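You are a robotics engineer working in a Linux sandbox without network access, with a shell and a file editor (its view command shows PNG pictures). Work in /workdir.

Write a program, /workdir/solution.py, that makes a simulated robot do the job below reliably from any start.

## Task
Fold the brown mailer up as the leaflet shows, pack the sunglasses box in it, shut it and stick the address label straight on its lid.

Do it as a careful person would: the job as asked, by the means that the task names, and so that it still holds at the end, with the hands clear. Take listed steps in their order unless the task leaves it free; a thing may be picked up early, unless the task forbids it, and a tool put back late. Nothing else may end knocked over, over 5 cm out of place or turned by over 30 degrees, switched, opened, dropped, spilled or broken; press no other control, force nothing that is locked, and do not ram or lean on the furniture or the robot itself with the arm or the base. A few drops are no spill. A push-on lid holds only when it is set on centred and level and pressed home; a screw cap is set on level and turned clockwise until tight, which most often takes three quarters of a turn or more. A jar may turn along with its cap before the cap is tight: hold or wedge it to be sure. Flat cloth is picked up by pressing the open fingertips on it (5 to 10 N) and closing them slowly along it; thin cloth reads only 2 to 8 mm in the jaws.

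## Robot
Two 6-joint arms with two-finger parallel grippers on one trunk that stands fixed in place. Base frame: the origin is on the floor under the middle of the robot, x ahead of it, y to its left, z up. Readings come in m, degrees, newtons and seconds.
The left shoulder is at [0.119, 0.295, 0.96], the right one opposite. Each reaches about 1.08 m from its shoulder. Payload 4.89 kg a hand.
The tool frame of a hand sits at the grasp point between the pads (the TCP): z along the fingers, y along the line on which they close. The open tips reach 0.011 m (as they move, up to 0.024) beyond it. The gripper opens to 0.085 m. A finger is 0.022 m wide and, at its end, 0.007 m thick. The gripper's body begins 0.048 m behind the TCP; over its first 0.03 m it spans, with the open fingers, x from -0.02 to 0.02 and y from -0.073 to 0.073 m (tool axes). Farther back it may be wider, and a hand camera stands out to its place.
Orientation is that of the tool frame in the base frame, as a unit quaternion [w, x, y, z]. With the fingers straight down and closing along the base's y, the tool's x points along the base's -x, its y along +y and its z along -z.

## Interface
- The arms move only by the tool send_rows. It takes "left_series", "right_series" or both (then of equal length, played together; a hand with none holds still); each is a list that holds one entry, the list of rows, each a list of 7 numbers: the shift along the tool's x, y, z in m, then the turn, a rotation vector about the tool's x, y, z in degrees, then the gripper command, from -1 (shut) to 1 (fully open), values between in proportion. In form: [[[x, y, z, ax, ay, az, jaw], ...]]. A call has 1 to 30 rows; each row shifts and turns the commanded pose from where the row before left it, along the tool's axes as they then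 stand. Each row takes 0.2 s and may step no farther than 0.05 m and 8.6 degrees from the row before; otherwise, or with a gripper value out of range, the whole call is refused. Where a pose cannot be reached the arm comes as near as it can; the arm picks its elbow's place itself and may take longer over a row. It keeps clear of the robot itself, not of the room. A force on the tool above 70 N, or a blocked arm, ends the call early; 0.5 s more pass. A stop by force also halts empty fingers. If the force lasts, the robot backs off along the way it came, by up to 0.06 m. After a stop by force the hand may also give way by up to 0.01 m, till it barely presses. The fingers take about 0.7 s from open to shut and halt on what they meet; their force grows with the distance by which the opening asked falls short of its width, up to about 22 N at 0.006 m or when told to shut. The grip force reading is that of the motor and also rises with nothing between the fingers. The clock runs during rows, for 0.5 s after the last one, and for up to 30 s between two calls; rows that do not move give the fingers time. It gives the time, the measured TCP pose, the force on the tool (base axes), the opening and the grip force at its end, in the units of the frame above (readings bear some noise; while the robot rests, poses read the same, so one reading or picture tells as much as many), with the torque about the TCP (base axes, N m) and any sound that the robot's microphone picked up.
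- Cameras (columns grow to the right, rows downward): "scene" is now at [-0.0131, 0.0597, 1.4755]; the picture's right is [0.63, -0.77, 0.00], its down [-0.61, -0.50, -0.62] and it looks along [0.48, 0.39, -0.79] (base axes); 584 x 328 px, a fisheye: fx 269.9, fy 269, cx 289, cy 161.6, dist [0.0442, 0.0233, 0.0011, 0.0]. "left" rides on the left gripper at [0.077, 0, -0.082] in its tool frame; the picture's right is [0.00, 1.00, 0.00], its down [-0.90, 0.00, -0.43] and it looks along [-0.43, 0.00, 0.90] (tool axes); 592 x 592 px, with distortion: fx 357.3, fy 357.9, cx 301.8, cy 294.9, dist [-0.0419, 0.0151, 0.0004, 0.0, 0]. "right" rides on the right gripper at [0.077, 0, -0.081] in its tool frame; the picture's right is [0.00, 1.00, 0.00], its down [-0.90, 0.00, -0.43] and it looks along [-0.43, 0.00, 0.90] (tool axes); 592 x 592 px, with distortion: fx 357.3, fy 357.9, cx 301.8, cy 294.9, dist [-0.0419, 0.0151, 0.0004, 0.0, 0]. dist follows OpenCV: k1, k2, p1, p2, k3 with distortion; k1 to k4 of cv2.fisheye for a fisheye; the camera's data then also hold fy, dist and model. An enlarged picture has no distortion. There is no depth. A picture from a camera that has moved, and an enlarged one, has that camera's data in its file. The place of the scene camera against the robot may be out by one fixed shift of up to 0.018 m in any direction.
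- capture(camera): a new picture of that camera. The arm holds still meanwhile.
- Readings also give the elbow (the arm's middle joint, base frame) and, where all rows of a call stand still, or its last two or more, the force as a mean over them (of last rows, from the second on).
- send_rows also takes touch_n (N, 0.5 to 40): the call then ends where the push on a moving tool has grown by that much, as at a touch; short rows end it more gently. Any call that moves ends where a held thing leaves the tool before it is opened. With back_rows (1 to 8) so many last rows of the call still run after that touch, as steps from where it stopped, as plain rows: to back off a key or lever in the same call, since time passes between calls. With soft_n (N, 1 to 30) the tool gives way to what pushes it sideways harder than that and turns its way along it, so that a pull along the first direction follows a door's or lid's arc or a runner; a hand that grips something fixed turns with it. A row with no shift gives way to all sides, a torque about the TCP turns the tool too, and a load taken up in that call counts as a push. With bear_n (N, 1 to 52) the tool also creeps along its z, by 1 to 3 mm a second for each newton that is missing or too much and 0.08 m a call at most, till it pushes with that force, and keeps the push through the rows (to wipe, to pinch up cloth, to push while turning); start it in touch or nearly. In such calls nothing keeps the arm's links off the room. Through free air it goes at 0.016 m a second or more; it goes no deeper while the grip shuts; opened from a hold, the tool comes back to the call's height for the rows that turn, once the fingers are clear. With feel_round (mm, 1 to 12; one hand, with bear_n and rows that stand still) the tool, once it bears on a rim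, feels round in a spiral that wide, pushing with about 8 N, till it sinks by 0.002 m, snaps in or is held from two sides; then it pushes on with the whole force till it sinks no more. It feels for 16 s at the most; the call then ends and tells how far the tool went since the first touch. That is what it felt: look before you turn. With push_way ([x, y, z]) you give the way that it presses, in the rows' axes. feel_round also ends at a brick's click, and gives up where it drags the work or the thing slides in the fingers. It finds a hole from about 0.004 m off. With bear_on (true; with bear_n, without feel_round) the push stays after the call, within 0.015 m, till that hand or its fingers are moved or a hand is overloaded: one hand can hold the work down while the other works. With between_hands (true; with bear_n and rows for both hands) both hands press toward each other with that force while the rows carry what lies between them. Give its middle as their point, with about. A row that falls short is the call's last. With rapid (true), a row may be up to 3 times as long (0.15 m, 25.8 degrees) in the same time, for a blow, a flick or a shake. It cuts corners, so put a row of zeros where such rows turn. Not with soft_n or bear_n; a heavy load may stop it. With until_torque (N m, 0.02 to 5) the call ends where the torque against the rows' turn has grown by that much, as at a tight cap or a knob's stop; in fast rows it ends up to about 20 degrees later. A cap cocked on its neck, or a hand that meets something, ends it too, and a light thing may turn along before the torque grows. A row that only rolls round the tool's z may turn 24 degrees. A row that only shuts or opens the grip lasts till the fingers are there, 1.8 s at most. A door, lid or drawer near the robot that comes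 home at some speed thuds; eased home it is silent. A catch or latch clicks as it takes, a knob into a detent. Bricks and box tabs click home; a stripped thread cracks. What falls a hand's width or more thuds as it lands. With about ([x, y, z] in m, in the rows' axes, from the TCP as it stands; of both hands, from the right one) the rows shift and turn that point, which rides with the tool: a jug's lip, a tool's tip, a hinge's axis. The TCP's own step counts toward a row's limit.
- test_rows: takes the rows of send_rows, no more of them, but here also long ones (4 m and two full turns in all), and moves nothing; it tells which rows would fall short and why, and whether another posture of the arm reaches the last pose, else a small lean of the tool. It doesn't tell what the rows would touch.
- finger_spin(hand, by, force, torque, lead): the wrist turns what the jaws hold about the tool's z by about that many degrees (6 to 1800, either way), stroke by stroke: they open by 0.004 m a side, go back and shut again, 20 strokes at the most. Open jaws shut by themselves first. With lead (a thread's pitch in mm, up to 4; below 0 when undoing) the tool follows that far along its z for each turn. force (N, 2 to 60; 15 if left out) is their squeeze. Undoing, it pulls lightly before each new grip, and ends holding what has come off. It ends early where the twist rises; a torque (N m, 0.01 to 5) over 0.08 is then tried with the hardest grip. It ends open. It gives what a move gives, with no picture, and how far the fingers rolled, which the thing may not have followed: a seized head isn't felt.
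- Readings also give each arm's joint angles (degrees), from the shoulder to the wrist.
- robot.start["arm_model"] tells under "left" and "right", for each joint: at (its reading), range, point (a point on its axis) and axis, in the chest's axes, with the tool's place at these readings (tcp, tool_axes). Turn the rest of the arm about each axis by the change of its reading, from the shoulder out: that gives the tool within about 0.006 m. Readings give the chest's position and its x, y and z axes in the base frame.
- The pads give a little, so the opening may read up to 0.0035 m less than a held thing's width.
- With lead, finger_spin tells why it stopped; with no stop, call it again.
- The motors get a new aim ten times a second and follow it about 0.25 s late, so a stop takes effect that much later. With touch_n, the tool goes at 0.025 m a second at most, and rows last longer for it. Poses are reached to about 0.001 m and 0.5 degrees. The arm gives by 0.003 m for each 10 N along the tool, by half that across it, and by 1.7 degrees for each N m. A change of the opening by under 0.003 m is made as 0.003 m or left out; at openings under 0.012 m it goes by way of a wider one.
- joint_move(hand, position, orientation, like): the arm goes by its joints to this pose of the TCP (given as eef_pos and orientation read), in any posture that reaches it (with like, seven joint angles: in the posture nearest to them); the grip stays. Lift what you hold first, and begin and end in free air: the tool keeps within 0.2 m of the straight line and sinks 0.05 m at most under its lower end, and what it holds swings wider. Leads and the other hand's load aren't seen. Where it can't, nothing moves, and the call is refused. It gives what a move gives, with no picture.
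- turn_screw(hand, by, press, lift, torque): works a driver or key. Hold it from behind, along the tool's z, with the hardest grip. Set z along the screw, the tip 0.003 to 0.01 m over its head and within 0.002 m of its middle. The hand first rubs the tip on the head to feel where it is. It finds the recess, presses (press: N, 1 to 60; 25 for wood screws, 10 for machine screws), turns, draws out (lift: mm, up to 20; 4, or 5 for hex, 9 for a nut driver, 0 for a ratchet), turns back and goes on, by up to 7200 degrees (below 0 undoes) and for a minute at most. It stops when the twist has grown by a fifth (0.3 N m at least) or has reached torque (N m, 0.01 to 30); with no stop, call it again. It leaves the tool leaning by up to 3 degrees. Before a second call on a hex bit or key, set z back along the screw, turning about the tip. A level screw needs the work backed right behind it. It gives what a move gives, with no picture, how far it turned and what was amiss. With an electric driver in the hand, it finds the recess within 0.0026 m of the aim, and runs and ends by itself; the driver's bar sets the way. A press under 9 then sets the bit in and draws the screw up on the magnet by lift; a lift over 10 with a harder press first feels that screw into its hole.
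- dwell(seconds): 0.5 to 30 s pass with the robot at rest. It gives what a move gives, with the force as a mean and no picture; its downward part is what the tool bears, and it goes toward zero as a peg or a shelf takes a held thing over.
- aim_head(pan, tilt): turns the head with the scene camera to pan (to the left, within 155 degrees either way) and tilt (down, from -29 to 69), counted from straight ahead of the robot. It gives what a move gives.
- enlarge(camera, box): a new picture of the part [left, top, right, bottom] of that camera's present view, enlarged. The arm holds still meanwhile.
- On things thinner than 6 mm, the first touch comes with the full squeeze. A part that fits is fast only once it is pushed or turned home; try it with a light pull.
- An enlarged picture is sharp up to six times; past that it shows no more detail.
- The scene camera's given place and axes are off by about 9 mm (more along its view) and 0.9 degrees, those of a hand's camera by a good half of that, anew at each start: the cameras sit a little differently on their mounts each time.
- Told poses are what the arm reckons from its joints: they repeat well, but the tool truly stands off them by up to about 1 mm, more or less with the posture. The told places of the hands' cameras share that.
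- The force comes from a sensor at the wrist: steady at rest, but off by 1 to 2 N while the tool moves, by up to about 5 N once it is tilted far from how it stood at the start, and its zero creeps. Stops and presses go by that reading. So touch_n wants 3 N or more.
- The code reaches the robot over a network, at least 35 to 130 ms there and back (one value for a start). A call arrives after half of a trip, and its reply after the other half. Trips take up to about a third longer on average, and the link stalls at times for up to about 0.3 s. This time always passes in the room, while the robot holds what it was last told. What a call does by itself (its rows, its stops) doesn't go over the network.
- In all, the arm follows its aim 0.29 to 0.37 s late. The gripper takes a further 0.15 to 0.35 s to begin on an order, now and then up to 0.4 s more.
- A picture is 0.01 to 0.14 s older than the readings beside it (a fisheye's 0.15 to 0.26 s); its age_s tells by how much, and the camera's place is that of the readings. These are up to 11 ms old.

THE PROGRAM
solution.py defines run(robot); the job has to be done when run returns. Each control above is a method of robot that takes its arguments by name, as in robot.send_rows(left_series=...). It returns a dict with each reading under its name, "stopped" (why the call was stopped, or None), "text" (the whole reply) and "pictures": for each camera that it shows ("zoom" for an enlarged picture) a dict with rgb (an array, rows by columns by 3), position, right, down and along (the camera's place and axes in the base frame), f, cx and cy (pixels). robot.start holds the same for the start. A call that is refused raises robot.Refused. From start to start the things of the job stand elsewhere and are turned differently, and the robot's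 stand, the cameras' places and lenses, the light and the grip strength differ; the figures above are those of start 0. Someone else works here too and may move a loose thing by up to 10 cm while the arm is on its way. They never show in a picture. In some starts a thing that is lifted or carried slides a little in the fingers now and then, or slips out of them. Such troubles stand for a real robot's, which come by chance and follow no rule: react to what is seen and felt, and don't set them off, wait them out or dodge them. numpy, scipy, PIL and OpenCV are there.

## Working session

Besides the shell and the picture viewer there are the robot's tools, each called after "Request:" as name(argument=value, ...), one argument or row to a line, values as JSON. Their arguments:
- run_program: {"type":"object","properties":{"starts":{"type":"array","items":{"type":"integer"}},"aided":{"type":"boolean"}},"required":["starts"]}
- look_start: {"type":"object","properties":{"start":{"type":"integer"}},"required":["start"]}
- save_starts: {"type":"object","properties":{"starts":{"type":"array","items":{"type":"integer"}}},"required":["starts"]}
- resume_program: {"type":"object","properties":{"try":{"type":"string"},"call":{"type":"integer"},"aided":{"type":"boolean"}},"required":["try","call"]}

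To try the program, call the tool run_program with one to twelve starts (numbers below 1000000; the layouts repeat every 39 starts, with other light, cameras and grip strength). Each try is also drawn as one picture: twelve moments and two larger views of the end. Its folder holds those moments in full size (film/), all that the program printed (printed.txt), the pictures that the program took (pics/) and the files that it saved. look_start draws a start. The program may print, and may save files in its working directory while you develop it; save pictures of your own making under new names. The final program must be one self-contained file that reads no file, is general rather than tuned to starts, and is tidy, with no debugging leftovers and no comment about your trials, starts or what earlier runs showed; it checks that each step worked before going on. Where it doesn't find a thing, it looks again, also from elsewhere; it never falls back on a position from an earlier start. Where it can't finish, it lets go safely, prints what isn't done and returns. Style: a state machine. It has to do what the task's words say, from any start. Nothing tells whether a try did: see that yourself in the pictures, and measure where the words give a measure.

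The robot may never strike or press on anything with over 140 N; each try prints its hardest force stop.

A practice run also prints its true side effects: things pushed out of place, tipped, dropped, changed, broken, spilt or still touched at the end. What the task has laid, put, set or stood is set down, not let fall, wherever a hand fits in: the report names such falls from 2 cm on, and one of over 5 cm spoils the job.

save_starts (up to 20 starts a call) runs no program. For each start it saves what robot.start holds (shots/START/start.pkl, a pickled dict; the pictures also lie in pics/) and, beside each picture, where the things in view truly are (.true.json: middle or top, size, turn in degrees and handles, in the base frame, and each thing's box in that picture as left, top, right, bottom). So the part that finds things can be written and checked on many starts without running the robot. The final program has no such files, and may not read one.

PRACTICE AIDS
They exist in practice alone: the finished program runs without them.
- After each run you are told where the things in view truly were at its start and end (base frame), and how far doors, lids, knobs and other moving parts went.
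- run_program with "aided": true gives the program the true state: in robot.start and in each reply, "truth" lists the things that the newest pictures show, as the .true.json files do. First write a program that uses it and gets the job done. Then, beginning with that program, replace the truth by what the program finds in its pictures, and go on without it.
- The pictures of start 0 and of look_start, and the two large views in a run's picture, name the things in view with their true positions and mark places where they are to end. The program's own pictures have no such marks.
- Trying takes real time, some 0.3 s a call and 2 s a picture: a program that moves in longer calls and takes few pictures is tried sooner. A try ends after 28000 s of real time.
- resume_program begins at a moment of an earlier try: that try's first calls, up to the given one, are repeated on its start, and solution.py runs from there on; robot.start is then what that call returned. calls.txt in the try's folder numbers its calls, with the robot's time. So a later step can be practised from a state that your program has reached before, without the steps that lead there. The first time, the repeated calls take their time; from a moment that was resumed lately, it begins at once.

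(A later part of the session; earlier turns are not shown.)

```bash
cd /workdir && sed -n 481,930p src/d_job.py
```

```text
        self.pinch = None
        hand.fly((spot + (self.side * 8, -4, 52),), (spot + (self.side * 8, -45, 110),))

    def carry(self, goal, way=0, detour=0):
        """Slide the held mailer to a new frame, turning it the given way round."""
        hand, start = self.near, self.mailer
        spot, pose, camera = hand.tip, self.pinch, hand.pose[0]
        turn = wrap(goal.yaw - start.yaw)
        turn += 360 * way if turn * way < -30 else 0
        waypoints = []
        for part in np.linspace(0, 1, 25)[1:]:
            swing = turned(UP * turn * part)
            aside = self.bench.axes @ U * detour * np.sin(np.pi * part ** 2) * (abs(turn) > 90)
            centre = start.into(start.centre + (goal.centre - start.centre) * part ** 2 + aside)
            waypoints.append((centre + swing @ spot, np.r_[pose[0] + turn * part, swing[:2, :2] @ pose[1:]]))
        hand.carrying = True
        try:
            hand.move(*waypoints, step=20, turn=6)
        finally:
            hand.carrying, turn = False, hand.pose[0] - camera
            self.place_mailer(start.moved(*(hand.tip - turned(UP * turn) @ spot)[:2], turn))
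            self.station = self.mailer

    def present_side(self):
        """Turn the mailer so that one side faces the far arm, and hold it down."""
        side, place = self.side, self.bench.out((*SIDE_PLACE, 0))
        second = side == self.near.side
        yaw = bearing(self.far.shoulder - place) - (90 - 90 * side) - 3 + (14 if second and side < 0 else 0)
        self.take_hold()
        self.carry(Frame(place, yaw), way=side * second, detour=30 * side * second)
        self.near.press(15, bear_on=True)
        self.look()
        return self.step

    # -- one side

    def fold_ears(self):
        side, hand = self.side, self.far

        def back_pose(angle):
            return sided(side, *(np.interp(angle, (-55, 10, 50, 130), values) for values in
                                 ((250, 260, 270, 255), (44, 46, 44, 30), (160, 176, 195, 258))))

        hand.lead_with()
        if side != self.near.side and self.folds['back'] > 88:
            self.ease_lid_back()
        for name, end, pose in (('back ear', 1, back_pose), ('front ear', -1, sided(side, 265, 26, 195))):
            def folding(*angles):
                return pushing(np.array([side * 95, end * 59, 33]), side * U, -end * V, 42, arc(*angles, step=14), pose)

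            place, first_pose = folding(-68, -68)[0]
            hand.fly((place + wristward(first_pose) * 130, first_pose, 0))
            self.look()
            hand.fly((place,))
            hand.move(*folding(-68, 160), step=14, wait=3)
            hand.fly(*folding(160, 60), (folding(60, 60)[0][0] + (side * 50, 0, 80),), step=20)
            self.folds[name, side] = 90
        self.look(('front ear', side), ('back ear', side))
        if min(self.folds['front ear', side], self.folds['back ear', side]) < 60:
            raise Trouble('an ear does not stay folded in')
        return 'raise_side'

    def ease_lid_back(self):
        """Push the wing back a little: a crease stays where it is put, within a few degrees."""
        side, hand = self.side, self.far
        hand.fly(((side * 200, 10, 150), sided(side, 250, 35, 180), 0), ((side * 130, 10, 150),))
        hand.move(((side * 130, 54, 150),), step=12, wait=0.6)
        hand.fly(((side * 130, 10, 150),), ((side * 210, 10, 150),))
        self.folds['back'] = 87

    def raise_side(self):
        """Lift the side flap against the ears and break the crease at the top of the wall."""
        side, hand = self.side, self.far
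        pose = sided(side, 180, 35, 192)
        lifting = raising(np.array([side * 98.3, -15, CARD / 2]), side * U, 132, 18, arc(0, 90), pose)
        under = lifting[0][0] - UP * 12
        hand.fly((under + (side * 35, 0, 140), pose, 0))
        self.look()
        hand.fly((under + side * 35 * U,), (under,))
        hand.move(*lifting, step=12, wait=0.4)
        hand.move(*[((side * u, -15, z),) for u, z in ((90, 104), (80, 100), (70, 94), (62, 85), (58, 77))], step=8, wait=1)
        hand.fly(*[((side * u, -15, z),) for u, z in ((70, 100), (100, 115), (200, 115))], step=20)
        self.folds.update({('outer', side): 48, ('top', side): 36})
        self.look(('outer', side))
        if self.folds['outer', side] < 25:
            raise Trouble('the side wall did not come up')
        return 'roll_side'

    def roll_side(self):
        """Straddle the wall, roll the inner wall down over the ears and press its tabs home."""
        side, hand = self.side, self.far

        def outer_finger(u, z, lean, gap):
            return (side * u, -12, z), sided(side, 270, lean, 180) - (0, 0, 7), gap

        def through(*places):
            return [outer_finger(*place) for place in places]

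        self.rig.sounds.clear()
        hand.lead_with(attitude(270), side * U)
        hand.fly(*through((215, 110, 30, 55), (215, 90, 50, 55), (190, 35, 55, 55)))
        hand.move(*through((160, 45, 55, 55), (130, 55, 55, 55), (102, 55, 48, 55), (101, 55, 25, 55), (101, 56, 0, 56),
                           (101, 48, 0, 55)), step=8, turn=5, wait=0.4)
        if hand.force[2] > 15:
            raise Trouble('the inner wall jams on the ears')
        hand.move(*through((101, 35, 0, 47), (101, 26, 0, 38), (101, 22, 0, 30), (101, 22, 0, 24), (101, 23, 0, 18),
                           (101, 24, 0, 12)), step=2.5, grip=2.5, wait=0.6)
        hand.lead_with()
        self.folds.update({(name, side): 90 for name in ('outer', 'top', 'inner', 'front ear', 'back ear')}, front=90, back=90)
        for force in (18, 24, 30):
            hand.move(outer_finger(95, 24, 0, 2), wait=1)
            hand.grip(28, wait=0.6)
            hand.fly(((side * 95, -12, 85),))
            self.look(('outer', side))
            if self.folds['outer', side] < 70:
                raise Trouble('the side wall springs open')
            hand.fly(((side * 94.5, -5, 76), None, 0))
            hand.feel(((side * 94.5, -5, 55),))
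            hand.press(force)
            hand.fly(((side * 95, -12, 80),))
            if 'click' in self.rig.sounds:
                break
            hand.fly((None, None, 36), outer_finger(95, 24, 0, 36), step=12)
        else:
            raise Trouble('the tabs did not click home')
        hand.withdraw()
        return 'crease_tuck' if side == self.near.side else 'fold_wing'

    def crease_tuck(self):
        side, hand = self.side, self.far

        def on_tuck(u, angle, gap):
            return (side * u, 59 - 33 * sind(angle), 179 + 33 * cosd(angle)), sided(side, 180 - angle, 90, 180), gap

        hand.lead_with()
        hand.fly(((side * 220, 20, 230), sided(side, 180, 50, 180), 50))
        self.look('tuck')
        if self.folds['tuck'] > 35:
            return 'fold_wing'
        start = self.folds['tuck']
        hand.fly(on_tuck(130, start, 50), on_tuck(60, start, 50))
        hand.grip(0)
        if not 1.2 < hand.width < 6:
            raise Trouble('the tuck flap is not between the fingers')
        hand.move(*[on_tuck(60, angle, 0) for angle in arc(start, 98)], turn=6, wait=0.6)
        hand.move(*[on_tuck(60, angle, 0) for angle in arc(98, 60)], turn=6)
        hand.grip(36)
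        hand.fly(on_tuck(150, 60, 36), ((side * 220, 20, 220), sided(side, 180, 70, 180)))
        self.folds['tuck'] = 50
        self.look('tuck')
        if self.folds['tuck'] < 30:
            raise Trouble('the tuck flap does not stay bent')
        return 'fold_wing'

    def fold_wing(self):
        """Sweep the wing forward with one finger and squeeze it against the lid, so that it stays square."""
        side, hand = self.side, self.far
        pose = sided(side, 180, 55, 180)

        def folding(*angles):
            waypoints = []
            for angle in arc(*angles):
                radius = np.interp(angle, (90, 130), (46, 42))
                u = 87.3 + np.interp(angle, (0, 60), (0, 6.3)) + radius * cosd(angle) + 1.5 * sind(angle)
                v = 59 - radius * sind(angle) + 1.5 * cosd(angle) + np.interp(angle, (0, 45, 80, 100), (13.5, 7, 7, 0))
                waypoints.append(((side * u, v, 116), pose, np.interp(angle, (105, 125), (50, 61.5 - v))))
            return waypoints

        hand.lead_with(pose, -V)
        hand.fly(((side * 215, 40, 170), pose, 50), ((side * 200, 90, 150),))
        self.look()
        hand.fly(((side * 133, 90, 116),))
        hand.move(*folding(0, 90, 160), step=8, grip=5, wait=5)
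        hand.move(*folding(160, 70), step=8, grip=5, wait=0.6)
        hand.fly(((side * 200, 30, 150),))
        self.folds['wing', side] = 92
        self.look(('wing', side))
        if self.folds['wing', side] < 82:
            print('the wing springs back; folding it again')
            return 'fold_wing'
        self.stand_off()
        if side == self.near.side:
            return self.staged('fetch_box')
        self.let_go()
        self.side = -side
        return self.staged('fold_ears')

    # -- packing and shutting

    def face_front(self):
        """Turn the mailer's front toward the near arm, unless it already stands so."""
        place = self.bench.out((*PACKING_PLACE, 0))
        goal = Frame(place, bearing(self.near.shoulder - place) + 90)
        if self.pinch is None:
            if max(self.mailer.offset(goal)) < 6:
                return self.step
            self.take_hold()
        self.near.move((self.near.tip + UP / 2,))
        self.carry(goal, way=-self.side)
        self.let_go()
        self.look()
        return self.step

    def way_to_zone(self):
        place = self.box_top()[:2]
        return np.clip(place, *PICKING_ZONES[self.near.name]) - place

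    def fetch_box(self):
        """Bring the sunglasses box to where the hand can take it from straight above."""
        if length(self.way_to_zone()) < 20:
            return 'pick_box'
        self.shove_box(self.way_to_zone())
        return 'fetch_box'

    def pick_box(self):
        """Take the sunglasses box by its long sides, gently: a hard grip would crack it."""
        hand = self.near

        def across():
            turn = self.box.yaw - self.bench.yaw
            return attitude(hand.easiest(turn, turn + 180))

        if not self.over_box(lambda top: (top + UP * self.height(), across(), 80)):
            return 'fetch_box'
        hand.fly((self.box_top() + UP * 45, across()))
        before, self.box = self.box, self.eyes.box(self.box)
        if before.offset(self.box)[0] > 8:
            return 'fetch_box'
        hand.fly((self.box_top() + UP * 15, across()))
        if hand.feel((self.box_top() - UP * (GRIP_DEPTH + tip_reach(80) - tip_reach(BOX_GRIP)),)):
            raise Trouble('the fingers met the sunglasses box from above')
        for gap in (BOX_GRIP + 6, BOX_GRIP + 3, BOX_GRIP):
            hand.grip(gap, wait=0.6)
        if hand.width < BOX_GRIP + 0.7:
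            raise Trouble('the sunglasses box is not between the fingers')
        self.load = 'box'
        return 'pack'

    def packed(self):
        top = self.mailer.out([(u, v, CARD + BOX_SIZE[2]) for u in range(-63, 64, 7) for v in range(-10, 26, 5)])
        return self.eyes.shows('teal', top) > 0.55

    def pack(self):
        """Carry the box low round the mailer, see how it sits in the fingers and set it in under the tuck flap."""
        hand, flip = self.near, np.diag([1, -1, -1])
        self.rig.frame = self.mailer
        pose = attitude(hand.easiest(0, 180), 13, 270)
        wanted, slip, offset = tool_axes(pose) @ flip, np.eye(3), UP * (GRIP_DEPTH - BOX_SIZE[2])

        def box_at(v, z):
            """The waypoint that puts the box's middle at v and its lowest edge at z."""
            bottom = np.array([0, v + 18 * sind(13), z + 27 * sind(13)])
            return bottom - wanted @ offset, attitude_of(wanted @ slip.T @ flip, pose[0])

        hand.carrying = True
        if hand.tip[2] < 60:
            beside = np.array([205, np.clip(hand.tip[1], -80, 40), 42])
            hand.fly(hand.above(42), (beside,), (at_height(beside, 105),), step=20)
            hand.fly(((170, -75, 110), pose), step=25)
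        self.hover(hand, box_at(-95, 85), anywhere=True)
        tip, upright = self.mailer.out(hand.tip), hand.measured()[1] @ flip
        place, axes = self.eyes.posed('sunglasses box', 'teal', BOX, tip + upright @ offset, upright, (12, 1, 6, 1, 8, 1), (0, -25, 25))
        slip, offset = upright.T @ axes, (place - tip) @ axes
        hand.fly(box_at(-60, 80), box_at(-24, 72), step=20)
        hand.feel(box_at(-20, 55), box_at(2, 20), box_at(7, 3.5), force=8)
        if hand.tip[2] > box_at(7, 12)[0][2]:
            raise Trouble('the sunglasses box does not go into the mailer')
        hand.carrying, self.load = False, None
        hand.grip(62, wait=0.4)
        hand.fly(box_at(0, 22), box_at(-18, 42), box_at(-40, 65), box_at(-90, 130), step=15)
        self.measure()
        if not self.packed():
            raise Trouble('the sunglasses box does not lie in the mailer')
        return self.staged('shut')

    def shut(self):
        """Bring the lid down, bend the tuck flap in behind the front wall and press the lid home."""
        hand, helper, side = self.near, self.far, self.far.side

        def leaning(angle):
            return attitude(90 - 90 * hand.side, angle, 90)

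        def on_lid(lid, lean, gap=0):
            face = np.array([0, cosd(lid), sind(lid)])
            into = -hand.finger * tool_axes(leaning(lean))[:, 1] @ face
            return astride_tuck(lid, 0, 0)[0] + face * 7 * max(0, into, -into * (gap < 10)), leaning(lean), gap

        def astride(lid, tuck, reach):
            place, other = astride_tuck(lid, tuck, reach)
            span = other - place
            return place, leaning(np.degrees(np.arctan2(span[2], -span[1]))), length(span)

        self.hold_down(helper, np.array([side * 103, 0, WALL_TOP]), sided(side, 180, 30, 180), force=15)
        hand.lead_with(leaning(0), V)
        hand.fly(((0, -60, 290),), ((0, 95, 275), leaning(20), 0), on_lid(-12, 28))
        hand.move(*[on_lid(lid, np.interp(lid, (0, 48), (30, 45))) for lid in arc(-12, 48, step=5)], step=8, wait=0.4)
        hand.move(on_lid(48, 45, astride(48, 40, 42)[2]), astride(48, 40, 42), grip=15)
        hand.move(*[astride(48, tuck, np.interp(tuck, (70, 100), (42, 32))) for tuck in arc(40, 116, step=6)], grip=4, wait=0.6)
        hand.move(*[astride(lid, 116, 32) for lid in arc(48, 69, step=3)], wait=0.4)
        hand.move((*astride(69, 116, 32)[:2], 55), on_lid(69, 0, 55), grip=6, turn=6, wait=0.2)
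        hand.move(*[on_lid(lid, 0, 55) for lid in arc(69, 89, step=3)], wait=0.4)
        hand.press(12)
        hand.withdraw(200)
        helper.withdraw()
        self.stand_off()
        self.folds.update(lid=91, tuck=89)
        self.measure('lid')
        if self.folds['lid'] < 84:
            raise Trouble('the lid is not shut')
        return 'peel_label'

    # -- the label

    def room_for(self, hand, frame, place, pose):
        """The least of the arm's play and its distances from the table and from the wall at the table's right end."""
        axes = frame.axes @ tool_axes(pose)
        rods, play = hand.links(frame.out(place) - axes[:, 2] * tip_reach(0), axes)
        ends = [(self.bench.into(end), radius) for *ends, radius in rods[:-1] for end in ends]
        return min(play, *(min(-end[0] - 15, max(end[2], -end[1])) - radius for end, radius in ends))

    def peel_label(self):
        """Pinch a corner of the label's free strip, turn it upright and draw the label off the feeder."""
        hand = self.near

        def corner(slope, skew, pull=0):
            place = LABEL_CREASE + U * PINCH_SIDEWAYS + sloping(slope) * (7 + 11 * sind(skew) + pull)
            return place, label_pose(slope, skew)

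        def merit(skew):
            room = min(self.room_for(hand, self.feeder, *corner(slope, skew, pull))
                       for slope, pull in ((38, 0), (65, 0), (90, 0), (90, 110)))
            return min(room, 25) - skew / 20

        self.rig.frame, skew = self.feeder, max(range(0, 60, 5), key=merit)
        place, pose = corner(38, skew)
        hand.lead_with()
        hand.fly(hand.above(220), (place + (-40 * sind(skew), -70, 130), pose, 46))
        for waypoint in (place + (-15 * sind(skew), -60, 45), place + (0, -45, 8)):
            hand.fly((waypoint, pose), step=20)
            before, self.feeder = self.feeder, self.eyes.feeder(self.feeder)
            self.rig.frame = self.feeder
            if before.offset(self.feeder)[0] > 12:
                return 'peel_label'
        hand.fly((place + (0, -4, -2), pose), step=20)
        hand.move((place, pose, 0), grip=6, wait=1)
        hand.move(*[corner(slope, skew) for slope in arc(38, 90, step=5)], turn=5, wait=0.6)
        weight = hand.force[2]
        hand.move(corner(90, skew, 14), step=2, wait=0.4)
        if hand.force[2] < weight - 8:
            hand.move(corner(90, skew), step=2)
            raise Trouble('the label does not come off the feeder')
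        place = corner(90, skew, 14)[0]
        hand.fly((place + (0, 20, 50),), (place + (0, 20, 100),), step=8)
        self.load, self.skew = 'label', skew
        return 'stick_label'

    def stick_label(self):
        """Lay the label down from its far edge, then hold it with one finger while the glued one comes off."""
        hand, skew = self.near, self.skew
        self.rig.frame = self.mailer
        self.hover(hand, ((LABEL_PLACE[0] + PINCH_SIDEWAYS, 50, 205), label_pose(90, skew)), anywhere=True)
        tip, hanging = self.mailer.out(hand.tip), self.mailer.axes @ np.c_[U, -UP, V]
        place = tip + hanging @ (-PINCH_SIDEWAYS, 26 + 11 * sind(skew), 0)
        try:
            place, axes = self.eyes.posed('label', 'pale', LABEL, place, hanging, (6, 6, 2, 3, 1, 6), names=(self.far.name, 'scene'))
        except Lost:
            self.load = None
            raise
        (sideways, down, _), slant = (place - tip) @ axes, bearing(axes[:, 0] @ hanging)
        skew += slant
        far_edge = LABEL_PLACE + (-sideways, LABEL_SIZE / 2, 0)

        def laying(slope, corner_slope, lift=0):
            crease = far_edge + sloping(slope) * LABEL_SIZE * 2 / 3
            return crease + sloping(corner_slope) * (down - LABEL_SIZE / 6) + UP * lift, label_pose(corner_slope, skew)

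        hand.fly(laying(65, 65, 40), laying(45, 45, 22), step=20)
        self.look()
        hand.move(laying(45, 45), step=4, wait=0.4)
        hand.move(*[laying(slope, 45) for slope in arc(45, 1, step=4)], wait=0.4)
        hand.move(*[laying(1, slope) for slope in arc(45, 110, step=6)], wait=0.4)
        place, pose = laying(1, 110)
        hand.lead_with(pose, -V)
        hand.move((place, pose, 18), grip=5, wait=0.6)
        hand.press(6)
        hand.lead_with(pose, V)
        hand.move((hand.tip - UP * 1.5, pose, 72), grip=3, wait=0.6)
        hand.withdraw(130)
        self.load = None
        return 'rub_label'

    def rub_label(self):
        """Press the label on all over and check how it lies."""
        hand = self.near
        hand.lead_with()
        self.hover(hand, (LABEL_PLACE + UP * 110, attitude(hand.easiest(90, 270)), 0), anywhere=True)
        for u, v in ((0, 0), (0, 1), (1, 1), (1, 0), (1, -1), (0, -1), (-1, -1), (-1, 0), (-1, 1)):
            spot = LABEL_PLACE + np.array([u, v, 0]) * LABEL_SIZE / 3
            hand.fly(hand.above(spot[2] + 10), (spot + UP * 10,), (spot + UP * 5,))
            hand.press(10)
        hand.fly(hand.above(100), (LABEL_PLACE + (0, -60, 220), None, FULL_GAP))
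        self.look()
        _, axes = self.eyes.posed('label', 'pale', LABEL, self.mailer.out(LABEL_PLACE), self.mailer.axes, (8, 8, 1, 0.5, 0.5, 6))
        print(f'The label lies {abs(bearing(axes[:, 0] @ self.mailer.axes)):.1f} degrees from straight.')
        return 'done'


# ---------------------------------------------------------------- planning the blank's way

BLANK_PIVOT = -52 * V
WORK_AREA = block((-650, 0, 0), (0, 430, 0))
FEEDER_BERTH = block((-75, -55, 0), (75, 100, 0))[0, 0]
PUSHING_FINGER = block((94, 236, 0), (128, 276, 0))[0, 0]
BLANK_POINTS = np.unique(np.linspace(BLANK[:, 0], np.roll(BLANK[:, 0], 1, axis=1), 6).reshape(-1, 3), axis=0)


def next_move(blank, goal, free, outlines):
    """The next turn of the blank, or else the place to slide it to first, that keeps it clear of other things."""
    bench, taken = free.bench, ~free.cells
    for outline in outlines:
        cv2.fillPoly(taken.view(np.uint8), [free.cell_of(outline).astype(np.int32)], 1)
    room = (distance_transform_edt(~taken) - distance_transform_edt(taken)) * free.cell

    def clearance(points, shifts):
        """For each shift, how near the shifted points come to something."""
        column, row = np.moveaxis(free.cell_of(points + shifts[:, None]), -1, 0)
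        return map_coordinates(room, [row, column], order=1, mode='nearest').min(axis=1)

    error = wrap(goal.yaw - blank.yaw)
    if abs(error) < 1.5:
        return 0, goal.centre
    offsets = np.arange(-120, 121, 10)
    shifts = np.array([(x, y, 0) for x in offsets for y in offsets], float) @ bench.axes.T
    shifts = shifts[bench.into(blank.out(V * 55) + shifts)[:, 1] > 70]
    on_the_way = np.min([clearance(blank.out(BLANK_POINTS), shifts * part) for part in (0.4, 0.7, 1)], axis=0)
    options = []
    for turn in {np.clip(error, -limit, limit) for limit in (35, 20, 10)}:
        sweep = [blank.swung(BLANK_PIVOT, angle).out(BLANK_POINTS) for angle in arc(0, turn, step=5)[1:]]
        sweep = np.concatenate([*sweep, blank.out(PUSHING_FINGER * (np.sign(turn), 1, 1))])
        clear = np.minimum(np.minimum(clearance(sweep, shifts), on_the_way + 8), 14)
        for shift, gap in zip(shifts, clear):
            sliding = 0 if length(shift) < 1 else 5 + length(shift) / 100
            options.append((gap + abs(turn) / 5 - sliding - length(blank.centre + shift - goal.centre) / 60, turn, *shift))
    _, turn, *shift = max(options)
    return (turn, None) if length(shift) < 1 else (0, blank.centre + shift)


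def run(robot):
    Job(robot).work()
```

```bash
cd /workdir && cat dev/hook.py dev/build.py dev/fake_eyes.py dev/dry2.py dev/layouts.py
```

```text
# ======================================================= dev hook (never in the final file)
import sys, io, pickle, base64, traceback, time as _time
RESUME = None
STOP_AT = None
_LOG = open('log.txt', 'w')
def log(*a): print(*a, file=_LOG, flush=True)
_SHORT = {'front wall':'fw','back wall':'bw','lid':'lid','tuck flap':'tuck'}
for _n in ('left', 'right'):
    for _a, _b in (('front ear','fe'),('back ear','be'),('outer wall','ow'),('wall top','wt'),('inner wall','iw'),('lid wing','wing')): _SHORT[_n+' '+_a] = _n[0]+_b
def _f(v): return '[' + ' '.join('%.0f' % x for x in v) + ']'
class Proxy:
    def __init__(s, robot, n=0):
        s.robot, s.n, s.start, s.Refused = robot, n, robot.start, robot.Refused
        s.truth, s.said, s.shots, s.looks, s.job = {}, {}, [], [], None
        s.keep(robot.start); s.moved = robot.start
    def keep(s, r):
        for t in r.get('truth', []): s.truth[t['name']] = dict(t, call=s.n)
    def news(s):
        out = []; B = s.job.bench if s.job and s.job.bench else Frame((0, 0), 0)
        for n, t in s.truth.items():
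            k = {'brown mailer':'M','sunglasses box':'B','address label':'L'}.get(n)
            if k: v = _f([*B.into(np.array(t['centre'])*1000), wrap(t['yaw']-B.yaw)])
            elif n.startswith('brown mailer ') and 'now' in t: k, v = _SHORT.get(n[13:], n), '%.0f' % t['now']
            else: continue
            if s.said.get(k, '0') != v: out.append(k+'='+v); s.said[k] = v
        return ' '.join(out)
    def __getattr__(s, name):
        def call(**kw):
            r = getattr(s.robot, name)(**kw); s.n += 1; s.keep(r); s.last = r
            if 'left_eef_pos' in r: s.moved = r
            if name in ('capture', 'enlarge'):
                s.shots.append(dict(call=s.n, camera=kw['camera'], zoom=name == 'enlarge', box=kw.get('box'), readings={k: v for k, v in s.moved.items() if k not in ('pictures', 'truth', 'text', 'arm_model')}))
            return r
        return call
def _where():
    f = sys._getframe(2); out = []
    while f:
        if isinstance(f.f_locals.get('self'), Job) and '<' not in f.f_code.co_name: out.append('%s:%d' % (f.f_code.co_name, f.f_lineno))
        f = f.f_back
    return '<'.join([o for o in out if not o.startswith('method')][:2])
_play = Hand.play
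def _logged_play(self, aims, **options):
    why = _play(self, aims, **options); P = self.rig.robot; r = self.rig.readings
    heard = re.findall(r'heard: .*', r['text'])
    log(P.n, 't%.0f' % r['time'], _where(), self.name[0], len(aims), 'tip', _f(self.tip), 'F', _f(self.force), 'w%.1f' % self.width, (re.sub(r'\(\w+ hand\): the force on the tool changed by as much.*', 'touch', why) if why and why != 'out of reach' else r['text'][:500].replace('\n', ' ') if why else '')[:500], *heard, P.news())
    return why
Hand.play = _logged_play
def _plain(x):
    if isinstance(x, Frame): return ('frame', tuple(x.centre[:2]), x.yaw)
    if isinstance(x, Hand): return x.name
    if isinstance(x, dict): return dict(x)
    if isinstance(x, (tuple, list)): return [_plain(y) for y in x]
    return x if isinstance(x, (int, float, str, np.ndarray, np.floating, bool)) else None
def _watch(name):
    real = getattr(Eyes, name)
    def method(self, *a, **k):
        P = self.rig.robot; t0 = _time.process_time(); out = real(self, *a, **k); J = P.job
        P.looks.append(dict(kind=name, where=_where(), args=_plain(a), out=_plain(out), shots=P.shots, truth=dict(P.truth), call=P.n, mailer=_plain(J.mailer), folds=dict(J.folds), bench=_plain(J.bench), box=_plain(J.box), feeder=_plain(J.feeder))); P.shots = []
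        B = J.bench or Frame((0, 0), 0); F = out[0] if isinstance(out, tuple) else out; txt = ''
        if isinstance(F, Frame):
            txt = _f([*B.into(F.centre)[:2], wrap(F.yaw-B.yaw)])
            t = P.truth.get({'mailer':'brown mailer','calibrate':'brown mailer','find_blank':'brown mailer','box':'sunglasses box','find_box':'sunglasses box','feeder':'address label','find_feeder':'address label'}.get(name))
            if t: txt += ' err %.1f %.1f %.1f' % (*Frame(np.array(t['centre'])*1000, t['yaw']).into(F.centre)[:2], wrap(F.yaw-t['yaw'], 180))
            if name == 'mailer': txt += ' ' + ' '.join('%s%.0f' % (k if isinstance(k, str) else 'lr'[k[1] > 0]+'-'+k[0].replace(' ', ''), v) for k, v in out[1].items() if abs(v-a[1].get(k, 0)) > 1.5)
        else: txt = str(out)[:100]
        log(P.n, 'SEE', name, txt, 'cpu%.1f' % (_time.process_time()-t0), '|', P.news())
        with open('looks.pkl', 'wb') as f: pickle.dump(P.looks, f)
        return out
    setattr(Eyes, name, method)
for _n in ('find_blank', 'calibrate', 'bench', 'find_box', 'find_feeder', 'mailer', 'box', 'feeder', 'hanging_label', 'stuck_label', 'packed'):
    if hasattr(Eyes, _n): _watch(_n)
class _Save(pickle.Pickler):
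    def persistent_id(s, o):
        if isinstance(o, Proxy): return 'robot'
        if isinstance(o, type) and globals().get(o.__name__) is o and o.__module__ == Job.__module__: return o.__name__
        if isinstance(o, dict) and 'left_eef_pos' in o: return 'readings'
        if isinstance(o, np.ndarray) and o.size > 200000: return 'big'
def _state(name):
    real = getattr(Job, name)
    def method(self):
        P = self.rig.robot
        if sys._getframe(1).f_code.co_name in ('run', 'work'):
            with open('state_%03d_%s.pkl' % (P.n, name), 'wb') as f: _Save(f).dump(self)
            log('=====', name, P.n); print(P.n, name, end='; ')
            if name == STOP_AT: raise SystemExit
        try: return real(self)
        except Trouble as e: log('TROUBLE', name, e); print('TROUBLE', e); raise
    setattr(Job, name, method)
for _n in STATES: _state(_n)
_run = run
def run(robot):
    global FIRST_STATE
    P = Proxy(robot, RESUME[0] if RESUME else 0); init = Job.__init__
    def start(self, robot):
        if RESUME:
            class Load(pickle.Unpickler):
                def persistent_load(s, k): return {'robot': P, 'readings': P.start, 'big': None}.get(k, globals().get(k))
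            try: init(self, robot)
            except Exception: pass
            self.__dict__.update(Load(io.BytesIO(base64.b64decode(RESUME[2]))).load().__dict__)
        else: init(self, robot)
        P.job = self
    Job.__init__ = start
    if RESUME: FIRST_STATE = RESUME[1]
    try: _run(P)
    except SystemExit: pass
    except Exception: log(traceback.format_exc()); print(traceback.format_exc()[-400:])
    finally: Job.__init__ = init
"""python dev/build.py final | fake|real [run-folder state-file-prefix] [stop=STATE] [extra=FILE]"""
import sys,glob,base64,re,os
os.chdir('/workdir'); a=[x for x in sys.argv[1:] if '=' not in x]; o=dict(x.split('=') for x in sys.argv[1:] if '=' in x)
eyes=['dev/tbl2.py','dev/fake_eyes.py'] if a[0]=='fake' else ['src/c_vision.py']
src=''.join(open(f).read() for f in ['src/a_geometry.py','src/b_hand.py',*eyes,'src/d_job.py'])
if a[0]!='final':
    if 'extra' in o: src+=open(o['extra']).read()
    names=re.findall(r'    def (\w+)\(self\):',src[src.index('class Job'):]); names=[n for n in dict.fromkeys(names) if f"'{n}'" in src]
    h=open('dev/hook.py').read().replace('RESUME = None','STATES = %r\nRESUME = None'%names)
    if len(a)>1:
        f,=glob.glob(f'runs/{a[1]}*/state_{a[2]}*.pkl'); n,st=re.search(r'state_(\d+)_(\w+)\.pkl',f).groups()
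        h=h.replace('RESUME = None','RESUME = %r'%((int(n),o.get('state',st),base64.b64encode(open(f,'rb').read()).decode()),)); print('resume',f.split('/')[1],int(n),st)
    if 'stop' in o: h=h.replace('STOP_AT = None','STOP_AT = %r'%o['stop'])
    src+=h
open('solution.py','w').write(src); compile(src,'solution.py','exec')

class FreeMap:
    cell = 4.0
    def __init__(self, bench):
        self.bench = bench; self.cells = np.ones((200, 240), bool)
    def cell_of(self, points):
        return (self.bench.into(points)[..., :2] + (900, 280)) / self.cell

TRUTH_NAMES={'front':'front wall','back':'back wall','lid':'lid','tuck':'tuck flap'}
for s_,n_ in((-1,'left'),(1,'right')):
    for k_,v_ in (('front ear','front ear'),('back ear','back ear'),('outer','outer wall'),('top','wall top'),('inner','inner wall'),('wing','lid wing')): TRUTH_NAMES[k_,s_]=n_+' '+v_
class Eyes:
    """stand-in that reads the truth; takes the pictures that the real one will take"""
    def __init__(s, rig): s.rig=rig; s.T={}; s.keep(rig.readings); s.pic={k:v for k,v in rig.readings['pictures']['scene'].items() if k!='rgb'}
    def keep(s, r):
        for t in r.get('truth',[]): s.T[t['name']]=t
    def frame(s, n): t=s.T[n]; return Frame(np.array(t['centre'])*1000,t['yaw'])
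    def snap(s, hand, P=None, size=330):
        r=s.rig.robot.capture(camera=hand.name); s.keep(r); pic=r['pictures'][hand.name]
        d=(s.rig.frame.out((0,60,0)) if P is None else P)/1000-pic['position']; x,y,z=d@pic['right'],d@pic['down'],d@pic['along']
        if z>.56:
            u,v,h=pic['cx']+pic['f']*x/z,pic['cy']+pic['f']*y/z,max(50,pic['f']*size/1000/z*.9)
            if 0<u<592 and 0<v<592: s.keep(s.rig.robot.enlarge(camera=hand.name,box=[int(k) for k in np.clip([u-h,v-h,u+h,v+h],0,592)]))
    def overview(s): r=s.rig.robot.capture(camera='scene'); s.keep(r); s.zoom(s.rig.frame.out((0,70,0)),100)
    def zoom(s, P, half=60):
        pic=s.pic; d=np.array(P)/1000-pic['position']; x,y,z=d@pic['right'],d@pic['down'],d@pic['along']
        r=np.hypot(x,y); th=np.arctan2(r,z); k=pic['dist']; td=th*(1+k[0]*th**2+k[1]*th**4)
        u=int(np.clip(pic['cx']+pic['f']*x/r*td,half,584-half)); v=int(np.clip(pic['cy']+pic['f']*y/r*td,half,328-half))
        s.keep(s.rig.robot.enlarge(camera='scene',box=[u-half,v-half,u+half,v+half]))
    def all(s,P,name,half=60):
        s.T.pop(name,None)
        for h in s.rig.hands: s.snap(h,P,half*4.2)
        s.zoom(P,half)
    def find_blank(s): s.start=s.frame('brown mailer'); return s.start
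    def calibrate(s, views, frame): return s.frame('brown mailer')
    def bench(s, views, mailer):
        k=min(TB,key=lambda k:length(np.array(k[0])-s.start.centre[:2])+abs(wrap(k[1]-s.start.yaw))); T=Frame(k[2],k[3]); bench=T.moved(728,-162); F=FreeMap(bench); c=np.zeros(F.cells.shape,np.uint8)
        for P in (T.out(block((-500,-135,0),(30,420,1))[0]),T.out(block((0,290,0),(900,600,1))[0]),s.frame('address label').out(block((-57,-50,0),(57,86,1))[0])): cv2.fillPoly(c,[F.cell_of(P).astype(np.int32)],1)
        F.cells=c==0; return bench,F
    def find_box(s, views): return s.frame('sunglasses box')
    def find_feeder(s, views): return s.frame('address label')
    def mailer(s, frame, folds):
        s.all(frame.out((0,40,40)),'brown mailer',75); folds=dict(folds)
        for k,n in TRUTH_NAMES.items():
            if 'brown mailer '+n in s.T: folds[k]=s.T.pop('brown mailer '+n)['now']
        return (s.frame('brown mailer') if 'brown mailer' in s.T else frame),folds
    def box(s, frame): s.all(frame.out((0,0,20)),'sunglasses box',45); return s.frame('sunglasses box') if 'sunglasses box' in s.T else frame
    def feeder(s, frame): s.all(frame.out((0,0,60)),'address label',45); return s.frame('address label') if 'address label' in s.T else frame
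    def hanging_label(s, hand, frame, guess):
        s.all(frame.out((0,50,150)),'address label',45)
        if 'address label' not in s.T: return (*guess,0)
        t=s.T['address label']; d=frame.into(np.array(t['centre'])*1000)-hand.tip; h=(t['foot_top_z'][1]-t['foot_top_z'][0])*1000
        a=np.clip((h-101)/1.7,0,10); d=turned(-V*a)@d; return d[0],-d[2],a
"""offline dry run of src/: python dev/dry2.py [layouts]"""
import sys,os,pickle,numpy as np
sys.path.insert(0,'/workdir/dev'); import card; from dry import body,dbox; from kin import Arm; from layouts import tb,truth
from scipy.spatial.transform import Rotation as Rot
from scipy.spatial.distance import cdist
W='/workdir/'
g={}
for f in ('src/a_geometry.py','src/b_hand.py','dev/tbl2.py','dev/fake_eyes.py','src/d_job.py'): exec(compile(open(W+f).read(),f,'exec'),g)
Frame=g['Frame']; E0=g['Eyes']
class Eyes(E0):
    def snap(s,*a): pass
    overview=zoom=all=snap
    def mailer(s,f,folds): return f,folds
    def box(s,f): return f
    feeder=box
    def hanging_label(s,h,f,guess): return guess[0],guess[1],4
    def settled(s,*a): return True
g['Eyes']=Eyes
KEY={'front':'fw','back':'bw','lid':'lid','tuck':'tuck'}
for s_,k in((-1,'l'),(1,'r')):
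    for a,b in(('front ear','fe'),('back ear','be'),('outer','ow'),('top','wt'),('inner','iw'),('wing','wing')): KEY[a,s_]=k+b
SKIP={'lift_back':'all','raise_back':'bw lid tuck Nwing Fwing','raise_front':'fw','fold_ears':'Sbe Sfe Swing','raise_side':'Sow Swt Siw','roll_side':'Sow Swt Siw Sbe Sfe','crease_tuck':'tuck','fold_wing':'Swing','shut':'lid tuck lwing rwing','align':'all','rub_label':'lid'}
class Dry:
    class Refused(Exception): pass
    def __init__(s,n):
        s.start=dict(pickle.load(open(f'{W}shots/{n}/start.pkl','rb'))); o,y=tb[n]; s.T=Frame(o*1000,y); s.start['truth']=list(truth(n).values())
        s.pose={}; s.g={}; s.B={}
        for h in('left','right'):
            w,x,y,z=s.start[h+'_orientation']; s.pose[h]=np.array(s.start[h+'_eef_pos']),Rot.from_quat([x,y,z,w]).as_matrix(); s.g[h]=85; s.B[h]=body(h,*s.pose[h],85)
        s.n=s.t=0; s.out=[]; s.A=None
    def reply(s,stopped=None):
        r=dict(stopped=stopped,text='heard: click, click',time=s.t)
        for h,(p,R) in s.pose.items():
            x,y,z,w=Rot.from_matrix(R).as_quat(); r.update({h+'_eef_pos':p,h+'_orientation':[w,x,y,z],h+'_gripper_width':(53.7 if abs(s.g[h]-52)<.1 and s.state=='pack' else max(s.g[h],3))/1000,h+'_ft_force':[0,0,0],h+'_finger_force':5})
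        return r
    def send_rows(s,**kw):
        s.n+=1; worst={}; stop=None; J=s.job
        def note(k,v,lim):
            if v<lim: worst[k]=min(v,worst.get(k,1e9))
        h='left' if 'left_series' in kw else 'right'; rows=kw[h+'_series'][0]; assert len(rows)<=30
        A={KEY[k]:v for k,v in J.folds.items()}; lr=lambda k:'l' if k<0 else 'r'
        skip=SKIP.get(s.state,'').replace('S',lr(J.side)).replace('N','l').replace('F','r').split()
        P=[(n,card.points(n,A)) for n in card.PAN if n not in skip and not(n=='base' or n[1:] in('ow','wt','iw') and abs(A.get(n[0]+'ow',0))<5)]
        cp=np.vstack([p for n,p in P]); cn=sum([[n]*len(p) for n,p in P],[]); M=J.mailer; c,Mr=M.centre,M.axes
        held=J.near.carrying and J.pinch is not None and h==J.near.name
        if held and not s.held: p,R=s.pose[h]; s.held=(R.T@(c-p*1000),R.T@Mr)
        if not held: s.held=None
        z0=None
        for r in rows:
            s.t+=.2; p,R=s.pose[h]; assert np.linalg.norm(r[:3])<=.05 and np.linalg.norm(r[3:6])<=8.6,(s.state,r)
            same=not any(abs(x)>1e-9 for x in r[:6]) and abs((r[6]+1)*42.5-s.g[h])<.01
            p,R=p+R@r[:3],R@Rot.from_rotvec(r[3:6],degrees=True).as_matrix(); s.g[h]=(r[6]+1)*42.5; s.pose[h]=p,R
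            if same: continue
            s.B[h]=X,k,Q=body(h,p,R,s.g[h])
            for nm,lim in(('reach',8),('elbow',3),('shoulder',4),('roll',5),('wrist',15)): note(nm,Q[nm],lim)
            Y=s.B['left' if h=='right' else 'right'][0]
            note('arms',(cdist(X[:,:3],Y[:,:3])-X[:,3:]-Y[:,3]).min(),30)
            note('slab',dbox(np.vstack([X[:k],X[k+14:-3]]),(-200,-520,0),(170,520,800)),40)
            note('self',(cdist(X[:k,:3],X[k:k+26,:3])-X[k:k+26,3]).min(),25)
            T=np.c_[s.T.into(X[:,:3]),X[:,3]]; OB=[('board',(-500,-135,0),(30,200,12),5),('brow',(-400,-80,0),(24,-60,21),5),('grips',(-400,-12,0),(8,12,40),5),('shields',(-400,58,0),(6,88,53),8),('temples',(-200,120,0),(10,190,145),15),('wall',(728,-2000,-700),(900,900,2000),20)]
            for nm,lo,hi,lim in OB+[('table',(-500,-162,-40),(730,420,0),-1)]: note(nm,dbox(T,lo,hi),lim)
            T2=T.copy(); T2[:,1]-=.33*np.clip(T[:,2],0,215); note('leaflet',dbox(T2,(130,290,0),(480,330,215)),15)
            def things(X,pre=''):
                if J.feeder: note(pre+'feeder',dbox(np.c_[J.feeder.into(X[:,:3]),X[:,3]],(-57,-50 if s.state!='peel_label' else -20,0),(57,86,76 if s.state!='peel_label' else 74)),10 if s.state!='peel_label' else 1)
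                if J.box and s.state not in('pack','fetch_box','make_room') and J.box.offset(M)[0]>30: note(pre+'teal',dbox(np.c_[J.box.into(X[:,:3]),X[:,3]],(-78,-27,0),(78,27,36)),10)
            things(X)
            if s.state=='pack' and J.near.carrying and h==J.near.name:
                Z=(p*1000+np.array([(x,y,z) for x in np.linspace(-78,78,14) for y in(-27,27) for z in(8,42)])@R.T); note('TEAL/card',cdist(Z,cp@Mr.T+c).min()-1.5,5); note('TEAL/feeder',dbox(np.c_[J.feeder.into(Z),np.zeros(len(Z))],(-57,-50,0),(57,86,76)),10)
            if held:
                c=p*1000+R@s.held[0]; Mr=R@s.held[1]; Pw=np.vstack([card.points(n,A)[::3] for n in card.PAN])@Mr.T+c; Z=np.c_[Pw,np.zeros(len(Pw))]; things(Z,'card-')
                for nm,lo,hi in (('board',(-500,-135,0),(30,200,12)),('leaflet',(130,290,0),(480,330,215))): note('card-'+nm,dbox(np.c_[s.T.into(Pw),Z[:,3]],lo,hi),8)
                note('card-other',(cdist(Pw,Y[:,:3])-Y[:,3]).min(),30)
            if 'all' not in skip and not held:
                Pw=cp@Mr.T+c
                for part,(dd,j) in card.clear((Pw-p*1000)@R,s.g[h]).items():
                    if not(J.pinch is not None and h==J.near.name or s.where().startswith(('take_hold','let_go'))) or cn[j]!='fw': note(part+'/'+cn[j],dd,1 if part in('pad','back') else 5)
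                note('arm/card',(cdist(Pw[::3],X[k:,:3])-X[k:,3]).min(),15)
            if 'touch_n' in kw and r is rows[-3]: stop='touch'; break
        s.t+=.6
        if worst: s.out.append((s.where()+h[0],worst))
        return s.reply(stop)
    def where(s):
        f=sys._getframe(1)
        while 'd_job' not in f.f_code.co_filename: f=f.f_back
        return '%s:%d'%(f.f_code.co_name,f.f_lineno)+('<'+s.state[:7] if f.f_code.co_name!=s.state else '')+' '
res={}
for n in map(int,sys.argv[1:] or (2,31,8,4,3,22,35,11,17,27)):
    d=Dry(n); d.held=None; d.job=J=g['Job'](d); d.state='survey'; moves=[]
    tb_,sb=J.turn_blank,J.slide_blank
    J.turn_blank=lambda t:(moves.append('%.0f'%t),tb_(t)); J.slide_blank=lambda p:(moves.append(str(d.T.into(p)[:2].round())),sb(p))
    while d.state!='done':
        try: d.state=getattr(J,d.state)()
        except g['Trouble'] as e: print(n,d.state,e); break
    print(n,'calls',d.n,'time %.0f'%d.t,' '.join(moves),'skew',[round(x) for x in J.near.pose])
    for k,w in d.out:
        for a,v in w.items(): e=res.setdefault(k,{}).setdefault(a,{}); e[n]=min(v,e.get(n,1e9))
for k,w in sorted(res.items(),key=lambda k:int(k[0].split(':')[1].split('<')[0].split()[0])): print(k,'; '.join('%s %.0f(%s)'%(a,min(e.values()),','.join(map(str,sorted(e,key=e.get)[:2]))+'+'*(len(e)>2)) for a,e in w.items()))
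import json,pickle,numpy as np
tb=pickle.load(open('/workdir/dev/tb.pkl','rb'))
tb.setdefault(3,(np.array([.663,.143]),-90.)); tb.setdefault(18,(np.array([.663,.093]),-90.))
def truth(s):
    D={}
    for cam in ('scene','left','right'):
        d=json.load(open(f'/workdir/shots/{s}/pics/000_{cam}.true.json'))
        for t in (d if isinstance(d,list) else d.get('things',d)): D.setdefault(t['name'],t)
    return D
def layout(s):
    D=truth(s); o,y=tb[s]; a=np.radians(y); R=np.array([[np.cos(a),-np.sin(a)],[np.sin(a),np.cos(a)]]); out={}
    for k,n in(('M','brown mailer'),('B','sunglasses box'),('L','address label')):
        t=D[n]; out[k]=np.r_[(np.array(t['centre'][:2])-o)*1000@R,(t['yaw']-y+180)%360-180]
    out['bases']=[(np.array([60,k*420])-o*1000)@R for k in(1,-1)]; out['fam']='A' if y==-45 else 'B'
    return out
def rect(p,x0,x1,y0,y1):
    a=np.radians(p[2]); R=np.array([[np.cos(a),-np.sin(a)],[np.sin(a),np.cos(a)]]); return np.array([(x0,y0),(x1,y0),(x1,y1),(x0,y1)])@R.T+p[:2]
if __name__=='__main__':
    np.set_printoptions(precision=0,suppress=True,linewidth=200)
    for s in sorted(range(39),key=lambda s:layout(s)['fam']):
        l=layout(s); b=rect(l['B'],-77.5,77.5,-27,27); f=rect(l['L'],-57,57,-20,86)
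        print(s,l['fam'],'M',l['M'],'B',l['B'],b[b[:,0].argmin()],'nmin %.0f'%b[:,1].min(),'F',f[f[:,0].argmin()],'nmin %.0f'%f[:,1].min(),l['bases'][0])
```

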